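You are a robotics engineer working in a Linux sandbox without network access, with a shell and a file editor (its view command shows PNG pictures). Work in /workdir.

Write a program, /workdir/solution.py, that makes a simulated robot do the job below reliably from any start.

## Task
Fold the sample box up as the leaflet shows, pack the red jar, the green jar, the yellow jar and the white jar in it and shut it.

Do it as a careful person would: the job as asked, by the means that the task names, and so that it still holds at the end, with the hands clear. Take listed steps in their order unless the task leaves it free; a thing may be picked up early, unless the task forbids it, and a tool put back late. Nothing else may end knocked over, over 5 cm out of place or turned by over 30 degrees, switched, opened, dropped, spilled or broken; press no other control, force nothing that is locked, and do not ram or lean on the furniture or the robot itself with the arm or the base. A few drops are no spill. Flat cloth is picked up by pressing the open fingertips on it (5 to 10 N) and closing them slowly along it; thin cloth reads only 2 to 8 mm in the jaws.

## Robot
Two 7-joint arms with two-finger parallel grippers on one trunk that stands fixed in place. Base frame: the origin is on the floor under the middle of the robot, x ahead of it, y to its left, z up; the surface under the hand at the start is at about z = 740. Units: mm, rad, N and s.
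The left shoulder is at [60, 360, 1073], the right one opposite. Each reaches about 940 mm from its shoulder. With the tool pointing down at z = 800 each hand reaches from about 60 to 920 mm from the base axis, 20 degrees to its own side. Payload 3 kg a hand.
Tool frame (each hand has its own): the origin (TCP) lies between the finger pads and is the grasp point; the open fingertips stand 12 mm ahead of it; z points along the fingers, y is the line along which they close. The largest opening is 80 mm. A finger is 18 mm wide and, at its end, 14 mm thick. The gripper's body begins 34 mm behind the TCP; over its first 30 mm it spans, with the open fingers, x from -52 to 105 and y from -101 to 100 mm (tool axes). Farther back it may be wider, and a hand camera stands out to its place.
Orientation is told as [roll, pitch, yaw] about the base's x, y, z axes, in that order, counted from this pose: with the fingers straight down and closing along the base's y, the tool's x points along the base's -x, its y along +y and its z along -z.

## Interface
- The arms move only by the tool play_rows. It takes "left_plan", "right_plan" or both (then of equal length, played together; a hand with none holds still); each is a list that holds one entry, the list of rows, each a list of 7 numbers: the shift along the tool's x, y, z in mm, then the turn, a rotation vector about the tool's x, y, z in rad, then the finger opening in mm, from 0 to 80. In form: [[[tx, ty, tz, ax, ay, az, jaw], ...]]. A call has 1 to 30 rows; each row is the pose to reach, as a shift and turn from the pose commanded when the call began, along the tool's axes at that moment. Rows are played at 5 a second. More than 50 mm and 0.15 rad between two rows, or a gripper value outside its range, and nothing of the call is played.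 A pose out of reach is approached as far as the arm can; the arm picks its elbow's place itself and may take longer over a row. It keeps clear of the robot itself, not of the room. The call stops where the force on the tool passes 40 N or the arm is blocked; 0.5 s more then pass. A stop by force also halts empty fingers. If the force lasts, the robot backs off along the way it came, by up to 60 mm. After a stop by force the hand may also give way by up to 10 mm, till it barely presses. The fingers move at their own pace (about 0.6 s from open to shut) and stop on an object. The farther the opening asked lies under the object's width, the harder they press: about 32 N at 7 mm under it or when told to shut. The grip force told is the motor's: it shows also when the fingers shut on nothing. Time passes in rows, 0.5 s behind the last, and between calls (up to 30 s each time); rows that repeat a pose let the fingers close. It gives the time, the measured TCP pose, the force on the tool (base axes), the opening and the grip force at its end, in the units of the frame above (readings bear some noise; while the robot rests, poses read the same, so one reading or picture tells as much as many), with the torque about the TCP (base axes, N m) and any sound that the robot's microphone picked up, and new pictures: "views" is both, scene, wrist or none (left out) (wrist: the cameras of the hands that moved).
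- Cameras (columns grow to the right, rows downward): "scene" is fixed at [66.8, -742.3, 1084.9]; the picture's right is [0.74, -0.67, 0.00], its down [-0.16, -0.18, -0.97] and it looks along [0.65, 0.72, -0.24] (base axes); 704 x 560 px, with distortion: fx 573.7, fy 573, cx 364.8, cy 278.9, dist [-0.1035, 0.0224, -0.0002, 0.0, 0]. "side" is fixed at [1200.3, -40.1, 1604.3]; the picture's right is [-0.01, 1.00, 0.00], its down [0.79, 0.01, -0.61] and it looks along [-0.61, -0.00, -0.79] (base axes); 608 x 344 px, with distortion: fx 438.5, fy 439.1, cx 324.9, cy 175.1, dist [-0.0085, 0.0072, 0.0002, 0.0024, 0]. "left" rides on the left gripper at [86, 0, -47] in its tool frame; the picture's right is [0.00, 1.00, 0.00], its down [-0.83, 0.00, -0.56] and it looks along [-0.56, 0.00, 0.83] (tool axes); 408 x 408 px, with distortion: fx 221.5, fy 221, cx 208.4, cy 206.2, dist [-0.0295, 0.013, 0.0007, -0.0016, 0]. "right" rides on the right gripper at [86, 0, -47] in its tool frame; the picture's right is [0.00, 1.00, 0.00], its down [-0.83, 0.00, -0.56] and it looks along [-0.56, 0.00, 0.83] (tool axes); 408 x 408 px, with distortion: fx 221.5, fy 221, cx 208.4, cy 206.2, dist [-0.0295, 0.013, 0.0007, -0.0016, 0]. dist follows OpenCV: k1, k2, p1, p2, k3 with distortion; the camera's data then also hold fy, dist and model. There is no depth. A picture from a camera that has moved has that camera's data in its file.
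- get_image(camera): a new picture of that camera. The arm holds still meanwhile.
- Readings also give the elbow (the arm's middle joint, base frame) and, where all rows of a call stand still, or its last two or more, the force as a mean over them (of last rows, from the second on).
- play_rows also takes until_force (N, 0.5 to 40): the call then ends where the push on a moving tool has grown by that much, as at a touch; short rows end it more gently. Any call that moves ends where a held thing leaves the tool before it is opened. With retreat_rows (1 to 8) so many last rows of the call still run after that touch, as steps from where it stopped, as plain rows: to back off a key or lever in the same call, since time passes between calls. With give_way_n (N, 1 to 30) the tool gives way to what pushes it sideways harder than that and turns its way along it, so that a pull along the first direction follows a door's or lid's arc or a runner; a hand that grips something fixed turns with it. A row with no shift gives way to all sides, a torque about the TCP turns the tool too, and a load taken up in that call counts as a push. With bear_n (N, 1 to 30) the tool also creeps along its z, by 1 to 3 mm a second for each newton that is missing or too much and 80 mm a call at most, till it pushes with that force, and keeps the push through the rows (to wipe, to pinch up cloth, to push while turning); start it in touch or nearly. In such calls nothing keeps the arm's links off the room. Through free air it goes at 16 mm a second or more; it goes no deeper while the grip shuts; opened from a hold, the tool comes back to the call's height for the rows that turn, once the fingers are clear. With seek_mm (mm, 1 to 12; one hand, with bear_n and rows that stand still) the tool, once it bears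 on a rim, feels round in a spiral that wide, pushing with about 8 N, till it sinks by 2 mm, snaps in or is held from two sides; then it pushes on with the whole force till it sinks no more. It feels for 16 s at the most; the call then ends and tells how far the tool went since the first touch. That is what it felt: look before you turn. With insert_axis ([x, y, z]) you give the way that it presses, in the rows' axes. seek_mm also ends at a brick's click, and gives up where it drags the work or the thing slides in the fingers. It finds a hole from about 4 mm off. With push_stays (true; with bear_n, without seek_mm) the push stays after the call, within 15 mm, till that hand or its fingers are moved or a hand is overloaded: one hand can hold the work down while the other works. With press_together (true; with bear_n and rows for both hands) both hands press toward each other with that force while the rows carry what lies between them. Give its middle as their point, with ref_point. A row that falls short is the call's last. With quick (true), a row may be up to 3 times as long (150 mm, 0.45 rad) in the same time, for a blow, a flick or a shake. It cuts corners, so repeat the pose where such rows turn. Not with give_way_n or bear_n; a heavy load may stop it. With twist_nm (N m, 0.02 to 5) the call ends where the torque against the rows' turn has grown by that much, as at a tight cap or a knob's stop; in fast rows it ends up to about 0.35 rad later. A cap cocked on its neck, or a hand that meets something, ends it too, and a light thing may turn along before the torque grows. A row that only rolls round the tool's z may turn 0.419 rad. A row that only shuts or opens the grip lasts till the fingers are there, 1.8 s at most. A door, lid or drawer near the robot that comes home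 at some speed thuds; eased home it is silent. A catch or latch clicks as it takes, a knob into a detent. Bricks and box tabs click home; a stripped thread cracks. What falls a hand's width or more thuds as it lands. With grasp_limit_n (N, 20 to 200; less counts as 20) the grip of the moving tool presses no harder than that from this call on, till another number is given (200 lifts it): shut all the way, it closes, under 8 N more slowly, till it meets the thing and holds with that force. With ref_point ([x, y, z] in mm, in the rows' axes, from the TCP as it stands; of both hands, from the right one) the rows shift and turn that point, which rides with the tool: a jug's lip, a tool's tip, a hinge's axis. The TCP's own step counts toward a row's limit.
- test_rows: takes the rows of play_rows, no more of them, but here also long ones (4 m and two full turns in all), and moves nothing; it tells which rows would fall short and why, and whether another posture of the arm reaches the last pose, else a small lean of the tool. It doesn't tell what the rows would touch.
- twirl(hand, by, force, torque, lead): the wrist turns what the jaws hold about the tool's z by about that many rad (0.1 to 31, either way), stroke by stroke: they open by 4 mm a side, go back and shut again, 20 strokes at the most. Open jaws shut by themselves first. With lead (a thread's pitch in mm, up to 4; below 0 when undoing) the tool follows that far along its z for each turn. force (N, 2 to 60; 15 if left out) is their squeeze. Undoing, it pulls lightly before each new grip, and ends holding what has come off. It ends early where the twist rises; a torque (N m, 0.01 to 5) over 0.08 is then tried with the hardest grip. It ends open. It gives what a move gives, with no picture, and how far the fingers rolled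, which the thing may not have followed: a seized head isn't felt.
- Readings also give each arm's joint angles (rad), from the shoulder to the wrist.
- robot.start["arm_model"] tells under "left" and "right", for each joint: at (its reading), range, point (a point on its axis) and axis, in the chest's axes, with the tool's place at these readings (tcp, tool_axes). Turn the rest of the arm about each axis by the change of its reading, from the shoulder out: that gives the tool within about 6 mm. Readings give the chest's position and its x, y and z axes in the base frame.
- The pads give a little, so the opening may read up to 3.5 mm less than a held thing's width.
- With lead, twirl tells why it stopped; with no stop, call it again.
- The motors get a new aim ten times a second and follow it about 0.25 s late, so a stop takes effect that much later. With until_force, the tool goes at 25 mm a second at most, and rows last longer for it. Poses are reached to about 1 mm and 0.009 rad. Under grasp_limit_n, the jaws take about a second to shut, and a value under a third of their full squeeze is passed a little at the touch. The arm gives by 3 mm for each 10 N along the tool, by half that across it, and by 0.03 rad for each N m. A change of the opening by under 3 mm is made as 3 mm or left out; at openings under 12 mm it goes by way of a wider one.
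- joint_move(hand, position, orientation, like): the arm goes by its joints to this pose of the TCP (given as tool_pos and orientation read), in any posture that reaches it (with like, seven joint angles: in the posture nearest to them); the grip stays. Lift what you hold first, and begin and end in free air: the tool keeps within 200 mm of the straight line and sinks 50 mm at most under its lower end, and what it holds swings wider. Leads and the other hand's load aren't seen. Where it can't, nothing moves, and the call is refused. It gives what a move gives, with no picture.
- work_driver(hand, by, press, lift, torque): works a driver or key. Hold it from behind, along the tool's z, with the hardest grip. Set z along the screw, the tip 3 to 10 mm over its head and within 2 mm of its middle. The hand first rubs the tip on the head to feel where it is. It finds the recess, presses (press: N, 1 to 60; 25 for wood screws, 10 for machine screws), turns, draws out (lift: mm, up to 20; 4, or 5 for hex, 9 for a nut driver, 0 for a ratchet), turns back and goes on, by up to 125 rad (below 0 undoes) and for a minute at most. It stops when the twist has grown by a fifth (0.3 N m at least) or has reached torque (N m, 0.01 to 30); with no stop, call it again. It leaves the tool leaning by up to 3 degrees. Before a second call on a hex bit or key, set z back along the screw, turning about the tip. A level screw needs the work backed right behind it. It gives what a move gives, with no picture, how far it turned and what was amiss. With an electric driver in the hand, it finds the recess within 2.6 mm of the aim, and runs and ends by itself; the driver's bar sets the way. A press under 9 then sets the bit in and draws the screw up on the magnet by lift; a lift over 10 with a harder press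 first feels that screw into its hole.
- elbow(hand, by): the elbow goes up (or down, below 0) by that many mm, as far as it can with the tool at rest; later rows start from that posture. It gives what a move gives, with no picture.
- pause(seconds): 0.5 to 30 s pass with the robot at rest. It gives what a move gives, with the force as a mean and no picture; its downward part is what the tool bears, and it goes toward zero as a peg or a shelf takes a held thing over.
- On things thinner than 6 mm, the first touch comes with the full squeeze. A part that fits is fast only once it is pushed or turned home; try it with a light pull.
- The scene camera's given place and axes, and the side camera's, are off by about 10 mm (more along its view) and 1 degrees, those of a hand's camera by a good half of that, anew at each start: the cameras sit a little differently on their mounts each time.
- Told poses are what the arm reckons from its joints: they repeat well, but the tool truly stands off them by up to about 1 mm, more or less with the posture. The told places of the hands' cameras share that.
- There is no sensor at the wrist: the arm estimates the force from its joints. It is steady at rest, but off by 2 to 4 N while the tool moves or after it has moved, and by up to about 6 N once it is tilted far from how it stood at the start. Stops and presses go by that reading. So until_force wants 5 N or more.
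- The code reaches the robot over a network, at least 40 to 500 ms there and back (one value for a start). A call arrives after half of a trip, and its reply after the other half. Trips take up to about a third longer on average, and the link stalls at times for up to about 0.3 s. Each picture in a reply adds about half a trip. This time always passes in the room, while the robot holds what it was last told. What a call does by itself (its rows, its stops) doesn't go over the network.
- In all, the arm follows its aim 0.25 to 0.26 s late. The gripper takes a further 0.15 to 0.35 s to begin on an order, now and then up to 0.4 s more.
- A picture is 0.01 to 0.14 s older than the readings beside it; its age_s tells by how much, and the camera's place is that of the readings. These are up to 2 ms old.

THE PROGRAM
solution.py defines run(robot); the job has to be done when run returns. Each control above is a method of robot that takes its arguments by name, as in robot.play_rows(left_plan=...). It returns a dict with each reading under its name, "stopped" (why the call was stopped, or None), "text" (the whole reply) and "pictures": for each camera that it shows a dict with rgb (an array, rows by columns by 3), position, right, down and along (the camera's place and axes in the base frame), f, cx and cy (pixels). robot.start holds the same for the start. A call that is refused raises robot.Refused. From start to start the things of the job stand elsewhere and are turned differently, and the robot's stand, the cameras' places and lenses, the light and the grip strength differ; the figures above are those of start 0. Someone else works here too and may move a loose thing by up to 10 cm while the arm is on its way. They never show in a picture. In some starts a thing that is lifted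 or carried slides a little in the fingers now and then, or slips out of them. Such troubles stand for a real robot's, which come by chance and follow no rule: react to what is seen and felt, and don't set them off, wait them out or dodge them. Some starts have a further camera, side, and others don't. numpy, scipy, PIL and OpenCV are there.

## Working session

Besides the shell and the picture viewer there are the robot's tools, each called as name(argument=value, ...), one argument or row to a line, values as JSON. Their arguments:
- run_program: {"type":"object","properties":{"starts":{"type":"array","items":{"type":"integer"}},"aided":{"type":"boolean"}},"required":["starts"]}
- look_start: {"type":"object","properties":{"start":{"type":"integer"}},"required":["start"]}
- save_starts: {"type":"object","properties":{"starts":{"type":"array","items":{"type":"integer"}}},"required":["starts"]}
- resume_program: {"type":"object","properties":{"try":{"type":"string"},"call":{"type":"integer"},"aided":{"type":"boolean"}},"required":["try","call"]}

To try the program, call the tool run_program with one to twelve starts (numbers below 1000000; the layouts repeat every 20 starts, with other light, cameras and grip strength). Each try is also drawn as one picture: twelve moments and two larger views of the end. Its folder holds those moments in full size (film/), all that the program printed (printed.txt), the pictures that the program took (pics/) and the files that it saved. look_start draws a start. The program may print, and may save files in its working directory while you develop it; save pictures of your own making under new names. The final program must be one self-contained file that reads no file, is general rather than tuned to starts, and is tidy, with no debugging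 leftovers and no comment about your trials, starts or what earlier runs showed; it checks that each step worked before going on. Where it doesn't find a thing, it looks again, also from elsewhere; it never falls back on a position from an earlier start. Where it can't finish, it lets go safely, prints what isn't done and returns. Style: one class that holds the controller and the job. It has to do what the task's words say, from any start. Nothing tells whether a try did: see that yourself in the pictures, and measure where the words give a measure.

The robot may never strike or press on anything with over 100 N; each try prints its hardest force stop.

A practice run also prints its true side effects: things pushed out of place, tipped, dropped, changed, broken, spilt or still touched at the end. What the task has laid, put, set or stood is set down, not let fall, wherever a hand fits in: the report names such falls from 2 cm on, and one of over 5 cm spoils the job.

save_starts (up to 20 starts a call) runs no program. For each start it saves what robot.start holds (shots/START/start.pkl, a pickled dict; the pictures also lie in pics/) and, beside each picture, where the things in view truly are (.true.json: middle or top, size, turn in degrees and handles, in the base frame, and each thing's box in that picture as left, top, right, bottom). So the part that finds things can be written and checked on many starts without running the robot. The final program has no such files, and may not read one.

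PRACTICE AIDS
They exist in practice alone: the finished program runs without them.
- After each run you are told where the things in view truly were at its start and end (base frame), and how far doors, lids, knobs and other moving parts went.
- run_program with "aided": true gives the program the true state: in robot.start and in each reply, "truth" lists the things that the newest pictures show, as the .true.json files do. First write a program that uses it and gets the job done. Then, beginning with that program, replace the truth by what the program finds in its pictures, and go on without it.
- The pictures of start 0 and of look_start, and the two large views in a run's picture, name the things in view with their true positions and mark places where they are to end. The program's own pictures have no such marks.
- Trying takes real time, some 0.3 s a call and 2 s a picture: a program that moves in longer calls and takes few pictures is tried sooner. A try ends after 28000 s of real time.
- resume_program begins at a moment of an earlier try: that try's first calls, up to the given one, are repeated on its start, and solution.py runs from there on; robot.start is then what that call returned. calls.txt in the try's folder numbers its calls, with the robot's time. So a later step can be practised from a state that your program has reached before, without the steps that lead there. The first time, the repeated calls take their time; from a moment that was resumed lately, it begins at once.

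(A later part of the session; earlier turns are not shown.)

```bash
cd /workdir && sed -n 1,330p src/d_job.py
```

```text
    # ------------------------------------------------------------------ placing the box

    def rolled(self):
        return self.angles['front'] > 75 and self.angles['inner'] > 65

    def rocked(self):
        return bool(self.angles['base'])

    def loose_jars(self):
        return {name: place for name, place in self.jars.items() if not self.is_packed(name)}

    def work_place(self, needs):
        """The box's pose in which both arms reach it, and how much farther out it may stand.

        Each need is (how far the work reaches out beyond the box's middle, from Y, to Y).
        """
        edge, depth = self.free_table()
        x = handy = max(520, edge + 115)
        far_out, leftward, reach, ahead = (0, -85, 730, 140) if self.rolled() else (125, 150, 720, 260)
        for _ in range(2):
            lowest = SHOULDER['left'][1] - leftward - np.sqrt(max(reach ** 2 - (x + far_out - SHOULDER['left'][0]) ** 2, 0))
            highest = min([-50] + [jar[1] - ahead for jar in self.loose_jars().values() if abs(jar[0] - x) < 230])
            y = max(min(self.pose[1], highest - 5), lowest + 5)
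            ys = y - self.cells[0, :, 1]
            limit = min(depth[(ys > a) & (ys < b)].min() - out for out, a, b in (*needs, (152, -215, 215), (142, 215, 320)))
            x = max(min(handy, limit - 6), edge + 80)
        return vec(x, y, 180), np.clip(limit - x, 6, 20)

    def make_room(self, *needs):
        """Slides the box to its place of work, with nothing in the hands' way."""
        for _ in range(6):
            target, leeway = self.work_place(needs)
            self.clear_way(target)
            off = self.pose - target
            in_place = -np.clip(target[0] - 500, 8, 20) < off[0] < leeway and abs(off[1]) < 9 and abs(off[2]) < 3.5
            if in_place and not self.rocked():
                return
            (self.drag if self.rolled() else self.slide)(target)
            self.look()
        raise RuntimeError('the box does not slide into place')

    def in_the_way(self, place, target):
        """Whether a jar at this place would meet the box on its way to the target, or the hands at work there."""
        point = vec(*place, TABLE)
        x, y, _ = np.abs(self.to_box(point, target) - 60 * Y)
        if x < 182 and y < (185 if self.rolled() else 308):
            return True
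        for f in np.linspace(0.1, 1, 10):
            x, y, _ = self.to_box(point, self.pose + f * (target - self.pose))
            reaches = [(90, -80)] if self.rolled() else [(138, -133), (83, -191)]
            if any(np.hypot(max(abs(x) - half, 0), max(end - y, 0)) < JAR_RADIUS + 3 and y < 340 for half, end in reaches):
                return True
        return False

    def clear_way(self, target):
        """Sets the jars that are in the way aside."""
        names = [name for name, place in self.loose_jars().items() if self.in_the_way(place, target)]
        for name in names:
            spot = next((spot for spot in self.free_spots(self.jars[name])
                         if self.gap(spot, name) > 85 and not self.in_the_way(spot - (0, 45), target)), None)
            if spot is None:
                raise RuntimeError(f'there is no room to set the {name} jar aside')
            self.set_down(spot, self.pick_up(name), lift=45)
        if names:
            self.look()

    def slide(self, target):
        """Presses on both ends of the blank and draws it over the table."""
        points = {'left': vec(0, -165, CARD), 'right': vec(0, 160, CARD)}
        tools = {'left': self.within_reach('left', points['left'], lean(0, -8) @ FRONT), 'right': lean(0, 4) @ BACK}

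        def ways(poses, up):
            return {hand: [self.at(points[hand] + Z * up, tools[hand], self.foot(tools[hand]), 0, pose) for pose in poses]
                    for hand in HANDS}

        def between_hands():
            left, right = (self.measured(hand)[0] for hand in HANDS)
            return vec(*(left + right)[:2] / 2, np.degrees(np.arctan2(*(left - right)[1::-1])))
        self.move(ways([self.pose], 60))
        self.check_unmoved(*HANDS)
        self.move(ways([self.pose], 3), step=12)
        self.move(ways([self.pose], 0), step=0.6, rest=1)
        self.move(ways([self.pose], 0), rest=4, bear_n=8)
        way = target - self.pose
        way += np.clip(way * 0.3, (-5, -2, -1), (2, 2, 1))      # the arms and the pads give a little
        before = between_hands()
        with contextlib.suppress(RuntimeError):                 # if the fingertips judder, see how far the box came
            self.move(ways([self.pose + f * way for f in np.linspace(0.2, 1, 5)], 0), step=6, rest=1, bear_n=8)
        self.pose = self.pose + between_hands() - before

    def drag(self, target):
        """Takes the box by its rolled wall, lowers it onto its floor if it has rocked back, and draws it over the table."""
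        def at_wall(tilt, up=0, jaw=None, pose=None):
            rock = turn(X, -tilt)
            return self.at(HINGE + rock @ vec(0, -150, 34.5 + up), rock @ NEAR, jaw=jaw, pose=pose)
        tilt, way = self.angles['base'], target - self.pose
        self.move({'left': at_wall(tilt, 75, 50), 'right': self.at((0, 330, 250), BACK)})
        self.check_unmoved('left')
        self.go('left', at_wall(tilt), step=12)
        if not 4 < self.grip('left', 0) < 15:
            raise RuntimeError('the rolled wall is not between the fingers')
        self.go('left', [at_wall(a) for a in np.arange(tilt, 0, -3)]
                + [at_wall(0, pose=self.pose + f * way) for f in np.linspace(0, 1, 6)], step=8, rest=1)
        self.pose, self.angles['base'] = target, 0
        self.grip('left', 50)

    # ------------------------------------------------------------------ folding one panel

    def find_edge(self, hand, edge, outward, tool):
        """Feels for a flat panel's free edge with the side of the closed fingertips; gives where it is."""
        foot = self.foot(tool, toward=-outward)
        outside = edge + 8 * outward
        self.settle(hand, self.at(outside + 20 * Z, tool, foot, 0))
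        self.settle(hand, self.at(outside + 2.5 * Z, tool, foot), step=6)
        sag, ride = 0.4 * (outward[0] > 0), 1.0 * (outward[0] < 0)      # an arm sags reaching out and rides up drawing in
        if self.go(hand, self.at(outside + (1 + sag) * Z, tool, foot), step=0.35, until_force=5):
            self.go(hand, self.shifted(hand, 0.7 * Z, jaw=0))
        if not self.touch(hand, self.shifted(hand, -16 * outward - ride * Z)):
            raise RuntimeError("a panel's edge was not felt")
        return self.aimed(hand, foot)

    def lift_edge(self, hand, edge, outward, length, tool, top, press, creep=0.06, dwell=3):
        """Presses against a flat panel's edge and lifts it by friction, so that it stays a little off the table.

        Gives where on the box the edge was felt.
        """
        foot = self.foot(tool, toward=-outward)
        found = self.find_edge(hand, edge, outward, tool)
        felt = found - self.give() @ turn(Z, self.pose[2])
        self.go(hand, self.at(found - press * outward, tool, foot), step=2)
        position, orientation = self.measured(hand)
        too_high = (position + orientation @ foot)[2] - TABLE - 0.8
        if too_high > 0.6:      # the edge would slip off the fingertips
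            found = found - min(too_high, 2) * Z
            self.go(hand, [self.at(found + out * outward, tool, foot) for out in (1.5, 1.5, -press)], step=2)
        crease = found - length * outward
        self.go(hand, [self.at(crease + (length - press - creep * a) * swing(outward, a)[0], tool, foot)
                       for a in np.arange(2, top + 0.1, 3)], step=8, rest=5 * dwell)
        self.go(hand, self.shifted(hand, 22 * outward + 4 * Z), step=8)
        self.follow_holder()
        return felt

    def bend(self, hand, name, place, length, tool, goal, radius, dwell=7):
        """Bends a panel that stands off the table over to `goal` degrees and lets it spring back."""
        outward, start = PANELS[name][2], self.angles[name]
        foot, crease = self.foot(tool, toward=-outward), vec(*place, CARD / 2)
        self.farther[name] += 5 * (start > 48)      # it has been bent before and has sprung back too far
        goal += self.farther[name]
        floor = 2 + (tool @ (foot - self.foot(tool)))[2]
        drop = max(crease[2] + length * np.sin(np.radians(min(start, 16))) - floor, 1)

        def point(a):
            along, normal = swing(outward, a)
            if a >= 90:
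                return crease + radius * along + 1.5 * normal
            return (crease + (length - np.interp(a, (40, 80), (2.5, 0))) * along + np.interp(a, (40, 80), (0, 1.5)) * normal
                    - Z * np.interp(a, (16, 30, 90), (drop, max(drop, 12), length - radius)))
        outside = point(start) + 11 * outward
        outside[2] = floor if start < 24 else outside[2] - 2
        self.go(hand, self.at(outside * (1, 1, 0) + 75 * Z, tool, foot, 0))
        self.go(hand, self.at(outside + 20 * Z, tool, foot))
        self.go(hand, self.at(outside, tool, foot), step=8)
        if start < 24 and self.touch(hand, self.at(outside - 15 * outward, tool, foot)):
            crease += outward * ((self.aimed(hand, foot) - crease) @ outward - length * np.cos(np.radians(15)))
        first = 15 if start < 24 else start - 3
        self.go(hand, [self.at(point(a), tool, foot) for a in np.linspace(first, goal, int((goal - first) / 6) + 2)], step=10)
        self.wait(dwell)
        self.go(hand, [self.at(point(a), tool, foot) for a in np.linspace(goal, 0.45 * goal, 6)], step=14)
        self.go(hand, self.shifted(hand, 6 * outward + 45 * Z))
        self.angles[name] = max(start, 0.63 * (goal - 12))

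    def crease(self, hand, name, place, length, tool, goal, radius, dwell=7):
        """Lifts a panel off the table if it still lies flat, and bends it over."""
        outward = PANELS[name][2]
        if self.angles[name] < 10:
            edge = vec(*place, 0) + length * outward
            self.go(hand, self.at(edge + 10 * outward + 85 * Z, tool, jaw=0))
            self.lift_edge(hand, edge, outward, length, tool, top=40, press=4.3)
            self.angles[name] = 17
        self.bend(hand, name, place, length, tool, goal, radius, dwell)

    # ------------------------------------------------------------------ the leaflet's steps

    def hold_end(self, hand, y=167):
        self.hold(hand, (0, END[hand] * y, CARD), at_own_end(hand, 18), 80)

    def start_side(self, side, sign, hand):
        self.make_room(*[(245, 0, 130)] * (sign < 0))
        self.hold_end(OTHER[hand], 64)
        self.go(hand, self.at((sign * 150, END[hand] * 110, 100), at_own_end(hand, 12), jaw=0))
        self.crease(hand, side + ' side', (sign * 86.5, END[hand] * 55), 53.5, at_own_end(hand, 12), 62, 43, dwell=4)

    def stand_side(self, side, sign, hand):
        self.make_room(*[(245, -45, 60)] * (sign < 0))
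        self.hold_end(OTHER[hand])
        self.bend(hand, side + ' side', (sign * 86.5, END[hand] * 10), 53.5, at_own_end(hand, 8), 138, 43)

    def fold_ear(self, name, sx, hand):
        """Sweeps an ear of a standing side inward, while the other hand holds the box's other end."""
        sy = END[hand]
        fingers = np.array([(9 * a, 14 * b, 0) for a in (-1, 1) for b in (-1, 1)])

        def pose(a, up=0):
            along, normal = (turn(Z, sx * sy * a) @ way for way in (sy * Y, sx * X))
            tool = lean(sx * np.interp(a, (45, 100), (17, 0)), sy * np.interp(a, (-10, 40), (8, 16))) @ NEAR
            corners = fingers @ tool.T
            height = np.interp(a, (30, 60, 100), (5, 9, 18)) + up - corners[:, 2].min()
            beside = 1.5 - (corners @ normal).min()
            return self.at(vec(sx * 88, sy * 73.2, height) + 38 * along + beside * normal, tool, jaw=0)
        self.make_room(*[(172, -215, 215)] * (sx < 0))
        self.hold_end(OTHER[hand])
        self.go(hand, pose(-18, 75))
        self.go(hand, pose(-18), step=15)
        self.go(hand, [pose(a) for a in np.linspace(-5, 150, 20)], step=12)
        self.wait(6)
        self.go(hand, [pose(a) for a in np.linspace(150, 72, 7)], step=14)
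        self.go(hand, pose(72, 70))
        self.angles[name] = 87

    def look_at_ear(self, name, hand):
        self.look(['near side'], ['far side'], [name])
        if self.angles[name] > 25:
            self.read_ear(name, self.views[HANDS.index(hand)])

    def pinch_near_side(self):
        """Takes the near side between the right hand's fingers and holds it upright."""
        def pose(a, back=0, jaw=None):
            tilt = lean(90 - a, 0)
            tool = tilt @ at_own_end('right', 30)
            return self.at(vec(86.5, 40, 1.5) + 30.5 * tilt[:, 2] - back * tool[:, 2], tool, jaw=jaw)
        start = min(self.angles['near side'], 89)
        self.go('right', pose(start, 70, 36))
        self.check_unmoved('right')
        self.go('right', pose(start), step=15)
        if not 1 < self.grip('right', 0) < 7:
            raise RuntimeError('the near side is not between the fingers')
        self.go('right', [pose(a) for a in np.linspace(start, 89, 5)], rest=2)
        self.angles['near side'] = 89
        self.holder, self.held_at, self.push = 'right', self.measured('right')[0], 0

    def front_edge(self, front=None, inner=None):
        """The way from the front wall's crease to the tips of the tabs, as they stand or at these angles."""
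        if front is None:
            front, inner = self.angles['front'], self.angles['inner']
        return 53.5 * swing(-Y, front)[0] + 60.5 * swing(-Y, front + 2 * inner)[0]

    def lift_front(self):
        """Lifts the front wall off the table and looks how high its edge stays."""
        felt = self.lift_edge('left', vec(48, -191, 0), -Y, 113, NEAR, top=53, press=2, creep=0.1, dwell=2)
        pose = vec(*self.to_base(Y * np.clip(felt[1] + 189.5, -2.5, 2.5))[:2], self.pose[2])
        self.go('left', self.at((48, -170, 130), NEAR, jaw=80), rest=1)
        views = self.photos(['left'])
        self.angles['inner'] = 2.5
        self.read_creases(views, ['front'], {'front': 8})
        self.fit(views, ['front'])
        self.pose = pose
        if self.front_edge()[2] < 11:
            raise RuntimeError('the front wall has stayed on the table')

    def push_front(self, edges, overlap, last, buckled):
        """Pushes with the back of one finger just under each (edge, slope) of the inner wall, then on through `last`."""
        def slant(y, z):
            """The finger leans back to get under the wall, but never so far that the hand could meet a jar."""
            return min(0.5 * z, 40) if buckled else min(0.45 * z, np.interp(y, (-100, -45), (28, 0)))

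        def pose(y, z, back=0, up=0):
            x, jaw = np.interp(y, (-110, -40), (48, 0)), np.interp(y, (-160, -110), (0, 50 if buckled else 64))
            return self.at((x, y - back, z + up), lean(0, -slant(y, z)) @ NEAR, vec(0, -jaw / 2 - 14, 12), jaw)
        way = []
        for edge, slope in edges:
            point = vec(0, -76.5, CARD / 2) + edge
            _, y, z = point - overlap * swing(-Y, max(90 - slant(point[1], point[2] - 10), slope))[0]
            way.append((y, max(z, 3.5)))
        self.go('left', [pose(*way[0], 20, up) for up in (70, 20)])
        self.go('left', pose(*way[0], 16), step=8)
        self.go('left', [pose(*point) for point in way + last], step=6)

    def raise_front(self):
        """Pushes the front wall up against the ears and the inner wall on over them.

        The card clings to the finger, which therefore keeps its distance from the crease, or the wall would buckle.
        """
        edge = self.front_edge()
        first = min(np.degrees(np.arctan2(edge[2], -edge[1])), 80)
        edges = [((np.linalg.norm(edge) - 1.5 + 0.03 * (a - first)) * swing(-Y, a)[0], a) for a in np.arange(first, 91, 4)]
        self.push_front(edges, 11, [(-62, 98), (-50, 93), (-40, 86), (-30, 76), (-24, 68), (-20, 61)], buckled=False)
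        self.close_wall()

    def raise_buckled_front(self):
        """Once the top crease has given, the inner wall folds over first, and the second finger stands the front wall up."""
        first, edges = min(self.angles['front'], 50), []
        for front in np.arange(first, 51, 4):
            loaded = np.interp(front, (13, 43, 50), (30, 58, 75)) * (front > first)
            bend = min(max(2 * self.angles['inner'], loaded), 130 - front)
            edges.append((self.front_edge(front, bend / 2), front + bend))
        self.push_front(edges, 15, [(-72, 78), (-58, 78), (-50, 82), (-39, 87), (-25, 89)], buckled=True)
        self.go('left', self.astride(-79.5, -37, 50), step=3, rest=2)
        self.close_wall(first=24)

    def astride(self, outside, inside, height):
        """The left hand over the front wall, with the inner faces of its fingers at these two Y."""
        return self.at((0, (inside + outside) / 2, height), NEAR, jaw=inside - outside)

    def close_wall(self, first=8):
        """One finger presses the inner wall down while the other comes up behind the front wall; then both push it home."""
        for a in range(first, 65, 8):
            along, normal = swing(Y, -a)
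            _, inside, z = vec(0, -74, WALL) + np.interp(a, (8, 56), (38, 46)) * along - 2 * normal
            self.go('left', self.astride(-79.5 - np.interp(a, (16, 32), (18, 0)) * (first == 8), inside, z), step=3, rest=2)
        self.seat_tabs()

    def seat_tabs(self):
        """Pinches the two walls together, then lets a lighter pinch slip down them till the tabs click into their slots."""
        for light in (8, 6, 7):
            for jaw in (23, 19, 15, 11):
                self.go('left', self.astride(-79.5, jaw - 79.5, 18 - 0.08 * jaw), step=3, rest=3)
            for _ in range(4):              # the tabs may catch on the floor; each new pinch lets them ride on
                self.go('left', self.at((0, -74.3, 18), NEAR, jaw=0), rest=4)
                width = self.reading['left_gripper_width']
                if width < 4:
                    raise RuntimeError('the rolled wall is not between the fingers')
                if width < 11:
                    break
                self.grip('left', width + 3)
            self.go('left', self.at((0, -74, 13), NEAR), step=0.7)
            self.grip('left', light)
            self.go('left', self.at((0, -74, 1), NEAR), step=0.6, rest=5)
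            if self.clicks >= 2:
                self.grip('left', 20)
                self.go('left', self.at((0, -74, -2), NEAR), step=0.6, rest=10)     # the palm levels the wall's top
```

```bash
cd /workdir && sed -n 330,760p src/d_job.py
```

```text
                self.go('left', self.at((0, -74, -2), NEAR), step=0.6, rest=10)     # the palm levels the wall's top
                return
            self.grip('left', 16)

    def roll_front(self):
        """Rolls the front wall over the ears, while the right hand holds the box by its near side."""
        self.make_room()
        self.go('left', self.at((48, -215, 110), NEAR, jaw=0))
        self.pinch_near_side()
        if self.front_edge()[2] < 13:
            self.lift_front()
        if self.angles['inner'] < 7:
            self.raise_front()
        else:
            self.raise_buckled_front()
        self.grip('left', 40)
        self.go('left', self.shifted('left', 90 * Z))
        self.grip('right', 36)
        position, orientation = self.aim['right']
        self.go('right', (position - 90 * orientation[:, 2], orientation, None))
        self.angles.update(ROLLED)

    def look_at_wall(self):
        if self.clicks >= 2:
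            self.angles.update(ROLLED)
            self.look()
        else:
            self.look(['front', 'inner'], ['near side'], ['far side'])

    def lock_tabs(self):
        """Takes the rolled wall between the fingers once more to seat its tabs."""
        self.go('left', self.astride(-94, -24, 90))
        self.check_unmoved('left')
        self.go('left', self.astride(-94, -24, 20), step=8)
        self.go('left', [self.astride(-79.5, -40, 20), self.astride(-79.5, -52, 16)], step=2)
        self.seat_tabs()
        self.grip('left', 40)
        self.go('left', self.shifted('left', 90 * Z))

    def lid_slope(self):
        """The angle of the line from the back wall's crease to the lid's end."""
        return self.angles['back'] + 0.73 * self.angles['lid']

    def hold_lid(self, distance):
        """Presses the lid on the table, so far from the back wall's crease; if that wall is up, the box rocks back."""
        arc = [HINGE + distance * swing(Y, a)[0] for a in np.arange(self.angles['back'] + 20, 5, -4)]
        self.hold('left', (0, HINGE[1] + distance, CARD), lean(0, -18) @ FRONT, 46, by_way_of=arc)

    def lift_flap(self):
        self.go('right', [self.at((0, 335, 120), lean(0, 10) @ BACK, jaw=0), self.at((0, 327, 85), NEAR)])
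        self.lift_edge('right', vec(0, 317, 0), Y, 44.5, NEAR, top=46, press=4.3)
        self.angles['flap'] = 19

    def flap_edge(self, back, lid, flap):
        """Where the flap's free edge is at these angles of the back wall, the lid and the flap."""
        slopes = np.cumsum([back, lid, flap])
        return HINGE + sum(length * swing(Y, a)[0] for length, a in zip((53, 143, 44.7), slopes))

    def at_flap(self, angles, depth, jaw, slant=None):
        """The right hand with the flap's edge so deep between its fingers; if they are open, lying on the lower one."""
        tool = lean(0, 90 - sum(angles) if slant is None else slant) @ NEAR
        underside = self.flap_edge(*angles) + CARD / 2 * swing(Y, sum(angles))[1] * (jaw > 0)
        return self.at(underside, tool, vec(0, -jaw / 2, 12 - depth), jaw)

    def scoop_flap(self):
        """Gets one finger under the flap's edge, lifts till the flap lies along it, and shuts the fingers on the flap."""
        start = vec(*(self.angles[crease] for crease in ('back', 'lid', 'flap')))
        depth = min(self.flap_edge(*start)[2] - 7, 14)
        position, orientation, _ = self.at_flap(start, depth, 80, slant=20)
        outward = turn(Z, self.pose[2]) @ Y
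        self.go('right', [(position + 9 * outward + up * Z, orientation, 80) for up in (70, 20)])
        self.go('right', (position + 9 * outward, orientation, None), step=6)
        if self.lid_slope() < 3:
            if not self.touch('right', (position - 8 * outward, orientation, None)):
                raise RuntimeError("the flap's edge was not felt")
            self.pose = self.pose + outward * ((self.aim['right'][0] - position) @ outward + 1)
        self.lid_lifted = True
        end = np.maximum(start + (0, 0, 9), (18, 13, 28))
        self.go('right', [self.at_flap(start + (end - start) * (f, f, 0.4 + 0.6 * f), depth, 80, slant=20 + 10 * f)
                          for f in np.linspace(0.1, 1, 5)], step=10)
        self.go('right', [self.at_flap(end, 33, jaw) for jaw in (80, 40, 3, 0)], step=10, rest=3)
        if not 1 < self.reading['right_gripper_width'] < 7:
            raise RuntimeError('the flap is not between the fingers')
        return end[0] + 0.73 * end[1]

    def raise_back_wall(self):
        """Draws the lid up by its flap till the back wall stands against the ears, and eases it back."""
        self.make_room(LID_ROOM)
        if self.lid_slope() < 3 and self.angles['flap'] < 13:
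            self.hold_lid(76)
            self.lift_flap()
            self.look(['flap'])
            if self.angles['flap'] < 13:
                raise RuntimeError('the flap has stayed on the table')
        self.hold('left', (0, -73, WALL), lean(0, -30) @ FRONT, 70, 25)
        first = self.scoop_flap()
        self.go('right', [self.at_flap((a, 0, np.interp(a, (27, 107), (31, -6))), np.interp(a, (27, 60), (34, 30)), 0)
                          for a in np.linspace(first + 5, 107, 16)], step=15)      # drawn taut, so that the lid bends little
        if self.reading['right_gripper_width'] < 1:
            raise RuntimeError('the flap slipped from the fingers')
        self.go('right', [self.at_flap((a, 0, np.interp(a, (42, 107), (50, -6))), 34, 0) for a in range(102, 41, -6)], step=20)
        self.grip('right', 50)
        self.go('right', self.shifted('right', 50 * Z))
        self.angles.update(back=34, lid=9, flap=20)

    def unfolded_edges(self):
        return [name for name, least in (('far wing', 87), ('near wing', 87), ('flap', 60)) if self.angles[name] <= least]

    def fold_edges(self):
        """Folds the wings and the flap in, with the table backing the lid."""
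        tool, names = lean(0, 20) @ BACK, self.unfolded_edges()
        self.make_room(LID_ROOM)
        self.hold_lid(85)
        for name, sign in (('far wing', -1), ('near wing', 1)):
            if name in names:
                self.crease('right', name, (sign * 82, 243), 45.5, tool, 158, 32)
        if 'flap' in names:
            if self.angles['flap'] < 10:
                self.lift_flap()
            self.bend('right', 'flap', (0, 272.5), 44.5, tool, 122, 33)
        self.go('right', self.at((0, 330, 200), BACK))
        self.rise(18)
        self.go('left', self.shifted('left', 50 * Z), step=5)

    # ------------------------------------------------------------------ the jars

    def is_packed(self, name):
        """Whether a jar stands in the box, clear of where the wings and the flap come down."""
        if name not in self.jars or not self.rolled() or self.axis[name][2] < 1:
            return False
        x, y, _ = self.to_box(vec(*self.jars[name], TABLE))
        return abs(x) < 57 and -42 < y < 56

    def gap(self, place, name):
        """How far a place is from the middle of the nearest other jar."""
        return min([np.linalg.norm(place - other) for key, other in self.jars.items() if key != name] + [np.inf])

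    def free_spots(self, near):
        """Spots on the table, on the left hand's side, in order of their distance from a place."""
        edge, _ = self.free_table()
        table = cv2.blur((self.bare | self.covered).astype(np.float32), (21, 21)) > 0.9
        x, y = self.cells[..., 0], self.cells[..., 1]
        spots = self.cells[table & (x > max(edge + 70, 400)) & (x < 700) & (y > 0) & (x % 12 == 0) & (y % 12 == 0)]
        return sorted(spots, key=lambda spot: np.linalg.norm(spot - near))

    def grip_for(self, name):
        """The left hand's orientation (base frame) in which its fingers keep clearest of the other jars and the box."""
        place, axis = self.jars[name], self.axis[name]
        yaws = range(-30, 151, 10) if axis[2] else (np.degrees(np.arctan2(axis[1], axis[0])) + vec(30, 120)) % 180 - 30

        def room(yaw):
            gaps = [48]
            for finger in (place + s * 35 * turn(Z, yaw)[:2, 0] for s in (-1, 1)):
                x, y, _ = np.abs(self.to_box(vec(*finger, TABLE)))
                gaps += [self.gap(finger, name), abs(max(x - 85, y - 74)) - 5 + JAR_RADIUS]
            return min(gaps) - 0.02 * abs(yaw - 10)
        tool = turn(Z, max(yaws, key=room) + 180 - self.pose[2]) @ FRONT
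        return turn(Z, self.pose[2]) @ self.within_reach('left', self.to_box(vec(*place, TABLE)), tool)

    def hover(self, name, height):
        """Brings the open left hand over a jar and takes a picture."""
        tool = self.grip_for(name)
        self.go('left', [(vec(*self.jars[name], TABLE + z), tool, 60) for z in (max(height, 100), height)], step=30, rest=1)
        return self.photos(['left'])[0]

    def come_over(self, name):
        """Follows a jar, wherever it has got to, till the left hand is right over it."""
        for _ in range(5):
            self.rise(120)
            places = ((540, 230), self.pose[:2] + (0, 90), (640, 300), (440, 400), (620, 80))
            if name not in self.jars and not any(self.sight(name, *self.look_down({'left': place}, 330)) for place in places):
                break
            expected = self.jars[name]
            if self.sight(name, self.hover(name, 135)) and np.linalg.norm(self.jars[name] - expected) < 15:
                return
        raise RuntimeError(f'the {name} jar is not to be seen')

    def grasp(self, name):
        """Takes the jar under the left hand; gives the orientation that it is held in."""
        tool, place = self.grip_for(name), vec(*self.jars[name], TABLE + GRASP)
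        self.go('left', [(vec(*place[:2], self.aim['left'][0][2]), tool, 60), (place + 26 * Z, tool, 60)], step=25)
        if self.touch('left', (place, tool, 60), force=8) or not 25 < self.grip('left', 0) < 42:
            raise RuntimeError(f'the {name} jar is not between the fingers')
        self.carried = name
        return tool

    def pick_up(self, name):
        """Takes a jar with the left hand, standing it up first if it has fallen over; gives the hand's orientation."""
        doubted = np.zeros(2)
        for _ in range(8):
            self.come_over(name)
            place = self.jars[name]
            if self.axis[name][2] < 1:
                self.stand_up(name)
            elif np.linalg.norm(place - doubted) < 4:
                return self.grasp(name)
            else:
                match, seen = self.find_jar(name, self.hover(name, 58))
                if match > 0.35 and np.linalg.norm(seen - place) < 5:
                    return self.grasp(name)
                doubted = place
        raise RuntimeError(f'the {name} jar does not stand where it was seen')

    def set_down(self, place, tool, floor=0, lift=0):
        """Carries the held jar to a place, lowers it till it stands, and lets go."""
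        spot = vec(*place, TABLE + GRASP + floor)
        position, orientation = self.aim['left']
        height = max(position[2], TABLE + GRASP + lift)
        self.go('left', [(vec(*position[:2], height), orientation, 0), (vec(*place, height), tool, 0)], step=25)
        stands = self.touch('left', (spot - 3 * Z, tool, 0), force=7)
        if stands and self.aim['left'][0][2] > spot[2] + 16:
            self.go('left', (vec(*place, height), tool, 0), step=15)
            raise RuntimeError(f'something is under the {self.carried} jar')
        self.jars[self.carried], self.carried = vec(*place), None
        self.go('left', self.shifted('left', 0.7 * Z))
        self.grip('left', 47)
        self.go('left', self.shifted('left', 90 * Z), step=25)

    def stand_up(self, name):
        """Rolls a fallen jar a quarter turn over its rim; if the hand has no room to lean there, carries it elsewhere first."""
        place, axis = self.jars[name], self.axis[name]
        box = np.vstack([points[0, 0, :, :2] for points in self.shape(self.pose, self.angles).values()])
        _, depth = self.free_table()

        def room(spot):
            reach = 240 - abs(np.linalg.norm(spot - SHOULDER['left']) - 495)
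            beyond = depth[np.abs(self.cells[0, :, 1] - spot[1]) < 110].min() - spot[0] - 70
            return min(self.gap(spot, name), np.linalg.norm(box - spot, axis=1).min(), reach, beyond, 130)
        spot = max(self.free_spots(place), key=room, default=place)
        if room(place) < room(spot) - 10:
            self.set_down(spot, self.grasp(name), lift=72)
            return
        way = X[:2] if axis[2] else axis[:2]
        sign = 1 if way @ turn(Z, 150)[:2, 0] > 0 else -1
        level = turn(Z, np.degrees(np.arctan2(*sign * way[::-1]))) @ NEAR
        first, last = (24, -46) if sign > 0 else (46, -24)      # the camera keeps the hand from leaning far to its side

        def pose(slant, height, jaw=None):
            tool = lean(*slant * way) @ level
            return vec(*place, TABLE + height) - 3 * tool[:, 2], tool, jaw
        self.go('left', [pose(0, 130, 60), pose(first, 110), pose(first, 50)], step=30)
        if self.touch('left', pose(first, JAR_RADIUS), force=8) or not 34 < self.grip('left', 0) < 42:
            raise RuntimeError(f'the fallen {name} jar is not between the fingers')
        self.go('left', [pose(first, 30), pose(last, 30)], step=10)
        self.touch('left', pose(last, JAR_RADIUS), force=7)
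        self.grip('left', 47)
        self.wait(1)
        self.go('left', pose(last, 110), step=20)

    def all_packed(self, names):
        return all(map(self.is_packed, names))

    def pack(self):
        """Sets the first jar that is not yet packed into a free place in the box."""
        name = next(itertools.filterfalse(self.is_packed, JARS))
        others = [self.to_box(vec(*self.jars[other], TABLE))[:2] for other in JARS if other != name and self.is_packed(other)]

        def room(slot):
            gaps = [0]
            for other in others:
                gaps += [np.linalg.norm(slot - other) - 44, *(np.linalg.norm(slot + (x, 0) - other) - 28 for x in (-30, 30))]
            return min(gaps)

        def handy(spot):
            ahead = -self.to_box(vec(*spot, TABLE))[1]
            return min(self.gap(spot, name), 80, ahead / 2, 780 - np.linalg.norm(spot - SHOULDER['left']))
        slots = [vec(x, y) for y in (26, -22) for x in (-32, 32)]
        slot = max(slots + [vec(x, y) for y in range(-34, 39, 6) for x in range(-40, 41, 5)], key=room)
        self.go('right', self.at((0, 325, 170), BACK))      # out of the left forearm's way
        tool = self.pick_up(name)
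        if tool[2, 2] > -0.997:         # held aslant, far out: bring it nearer and take it anew
            self.set_down(max(self.free_spots(self.jars[name]), key=handy), tool, lift=45)
            self.pick_up(name)
        self.set_down(self.to_base(vec(*slot, 0))[:2], turn(Z, self.pose[2]) @ FRONT, floor=CARD, lift=72)

    def check_packed(self):
        """Looks into the box from above and keeps as packed only the jars that are seen standing there."""
        self.look()
        self.go('left', self.at((0, 10, 190), FRONT, jaw=80), rest=1)
        view, = self.photos(['left'])
        for name in filter(self.is_packed, JARS):
            self.sight(name, view)

    # ------------------------------------------------------------------ shutting the lid

    def behind_lid(self, back, lid, distance, slant, jaw):
        """The right hand's leading fingertip on the lid's outer face, at these angles and so far from the lid's crease."""
        along, normal = swing(Y, back + lid)
        tool = lean(0, slant) @ NEAR
        point = HINGE + 53 * swing(Y, back)[0] + distance * along
        return self.at(point + normal * (1.5 + 7 * abs(tool[:, 1] @ normal)), tool, vec(0, jaw / 2 + 7, 12), jaw)

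    def cupping(self, gap, back=90):
        """The wide open right hand: one finger behind the back wall, the other on the lid, open by `gap` degrees."""
        a, recline = np.radians(gap), turn(X, back - 90)
        slant = gap + np.degrees(np.arcsin((1.5 - 1.8 * np.sin(a) + 10.5 * np.cos(a)) / 80))
        return self.at(HINGE + recline @ vec(0, 1.8, 42.5), recline @ lean(0, slant) @ NEAR, vec(0, -40, 12), 80)

    def raise_lid(self):
        """Pushes the lid up from behind till the back wall stands, then on over the box."""
        first = np.clip(self.lid_slope() - 9, 17, 65)
        approach = ((first + 8, 197), (first, 162), (first, 127))
        self.go('right', [self.behind_lid(a, 0, distance, 48, 0) for a, distance in approach])
        self.go('right', [self.behind_lid(a, 0, np.interp(a, (40, 90), (127, 119)), np.interp(a, (50, 90), (48, 55)),
                                          np.interp(a, (50, 90), (0, 80))) for a in np.linspace(first + 4, 90, 13)], step=15)
        self.go('right', [self.behind_lid(90, a, np.interp(a, (0, 35), (119, 86)), np.interp(a, (0, 35), (55, 61)), 80)
                          for a in range(0, 31, 6)], step=15)
        self.go('right', [self.cupping(gap) for gap in (55, 50, 45, 40, 36, 32)], step=5)

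    def return_lid(self):
        """Brings a lid that has been creased and has sprung open over the box again."""
        start = vec(self.angles['back'], self.angles['lid'])
        back = min(start[0] + (130 - start.sum()) / 1.75, 90)       # both creases give under one finger
        end, start = vec(back, 130 - back), start - 8
        self.go('right', [self.behind_lid(*start, distance, 50, 80) for distance in (170, 100)], step=25)
        self.go('right', [self.behind_lid(*start + f * (end - start), 100 - 12 * f, 50, 80)
                          for f in np.linspace(0, 1, 10)], step=10)
        self.go('right', [self.cupping(90 - end[1] + f * (end[1] - 58), back + f * (90 - back))
                          for f in np.linspace(0, 1, 6)], step=5)

    def tuck_flap(self, tool):
        """Bends the flap in with the left hand and lowers it behind the front wall; tells whether the lid then came down."""
        def pushing(gap, droop):
            along, normal = swing(Y, 180 + droop)
            edge = vec(0, 76.5, 54.5) + 143 * swing(Y, 180 - gap)[0]
            return self.at(edge + 26 * along + (1.5 + 9 * abs(tool[:, 0] @ normal)) * normal, tool, jaw=70)
        self.go('right', [self.cupping(gap) for gap in (28, 24)], step=5)
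        position, orientation, _ = pushing(24, 36)
        self.go('left', [(position - 25 * turn(Z, self.pose[2])[:, 1], orientation, None), pushing(24, 36)], step=10)
        self.go('left', [pushing(24, droop) for droop in (42, 48, 54, 60, 66, 72, 78, 82, 86)], step=5)
        gaps = (22, 20, 18, 16.5, 15.5)
        self.move({'left': [pushing(gap, np.interp(gap, (15.5, 24), (88, 86))) for gap in gaps],
                   'right': [self.cupping(gap) for gap in gaps]}, step=3)
        self.go('left', [self.shifted('left', (0, -12, 2)), self.shifted('left', (0, -60, 30))], step=6)
        return not self.go('right', [self.cupping(gap) for gap in (12, 8, 5, 3)], step=2, until_force=22)

    def shut(self):
        creased = self.angles['lid'] > 26       # by an earlier try
        if not creased:
            self.make_room()
        tool = lean(0, -70) @ BACK      # nearly level, so that the lid can come down over the hand
        self.rise(270)
        self.take_posture('left', self.at((0, -150, 270), tool), wrist=(1.6, 1.1, 0.7))
        self.hold('left', (0, -70, WALL), tool, 70, 13)
        self.go('right', self.at((0, 330, 230), lean(0, 30) @ NEAR, jaw=0))
        (self.return_lid if creased else self.raise_lid)()
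        self.angles.update(back=90, lid=90, flap=88)
        self.aim['left'] = self.measured('left')
        self.settle('left', [self.shifted('left', (0, -5, 12)), self.shifted('left', (0, -45, 20))], step=10)
        if not any(self.tuck_flap(tool) for _ in range(3)):
            raise RuntimeError('the lid catches on something')
        self.go('right', [self.cupping(gap) for gap in (1.5, 0.3)], step=2, until_force=20)
        self.wait(5)
        self.go('right', [self.shifted('right', (0, 3, 3)), self.shifted('right', (0, 10, 60))], step=4)

    def is_shut(self):
        return self.angles['back'] > 78 and self.angles['back'] + self.angles['lid'] > 172.5

    # ------------------------------------------------------------------ the job

    def steps(self):
        """Each step: what it is for, what does it, what measures the outcome, and whether it is done."""
        def measuring(*groups):
            return partial(self.look, *groups)

        def above(angle, crease):
            return lambda: self.angles[crease] > angle
        yield 'find the blank', self.survey, lambda: None, lambda: bool(self.views)
        sides = (('near', 1, 'left'), ('far', -1, 'right'))      # with the hand whose arm keeps clear of the other there
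        for side, sign, hand in sides:
            yield (f'lift the {side} side', partial(self.start_side, side, sign, hand),
                   measuring([side + ' side']), above(23, side + ' side'))
        for side, sign, hand in reversed(sides):
            yield (f'stand the {side} side up', partial(self.stand_side, side, sign, hand),
                   measuring([side + ' side']), above(70, side + ' side'))
        for (side, sign, _), (end, hand) in itertools.product(sides, (('back', 'right'), ('front', 'left'))):
            ear = f'{side} {end} ear'
            yield (f'fold the {ear} in', partial(self.fold_ear, ear, sign, hand),
                   partial(self.look_at_ear, ear, hand), above(70, ear))
        yield 'roll the front wall over the ears', self.roll_front, self.look_at_wall, self.rolled
        yield 'lock the tabs', self.lock_tabs, self.look_at_wall, lambda: self.clicks >= 2
        yield 'raise the back wall', self.raise_back_wall, measuring(['flap']), lambda: self.lid_slope() > 30
        yield ('fold the wings and the flap in', self.fold_edges,
               measuring(['far wing'], ['near wing'], ['flap']), lambda: not self.unfolded_edges())
        yield 'set the box on its floor', self.make_room, lambda: None, lambda: not self.rocked()
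        for count, name in enumerate(JARS, 1):
            yield f'pack the {name} jar', self.pack, self.check_packed, partial(self.all_packed, JARS[:count])
        yield 'shut the lid', self.shut, self.look, self.is_shut

    def succeeds(self, what, action):
        """Whether an action runs to its end; if not, the hands let go. Pictures that show nothing usable end it, too."""
        try:
            action()
        except (RuntimeError, ValueError, LookupError, cv2.error, self.robot.Refused) as trouble:
            print(f'{what}: {trouble}')
            self.let_go()
            return False
        return True

    def achieve(self, what, act, measure, done):
        """Works at one step till its outcome is seen; gives up after five tries or if nothing can be seen."""
        for _ in range(5):
            if done():
                return True
            self.succeeds(what, act)
            if not (self.succeeds(what, measure) or self.succeeds(what, measure)):
                return False
        return done()

    def run(self):
        steps = list(self.steps())
        for number, step in enumerate(steps):
            if not self.achieve(*step):
                print('Not done:', '; '.join(what for what, *_ in steps[number:]))
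                return
        print('The box is folded, packed and shut.')


def run(robot):
    BoxPacker(robot).run()
```

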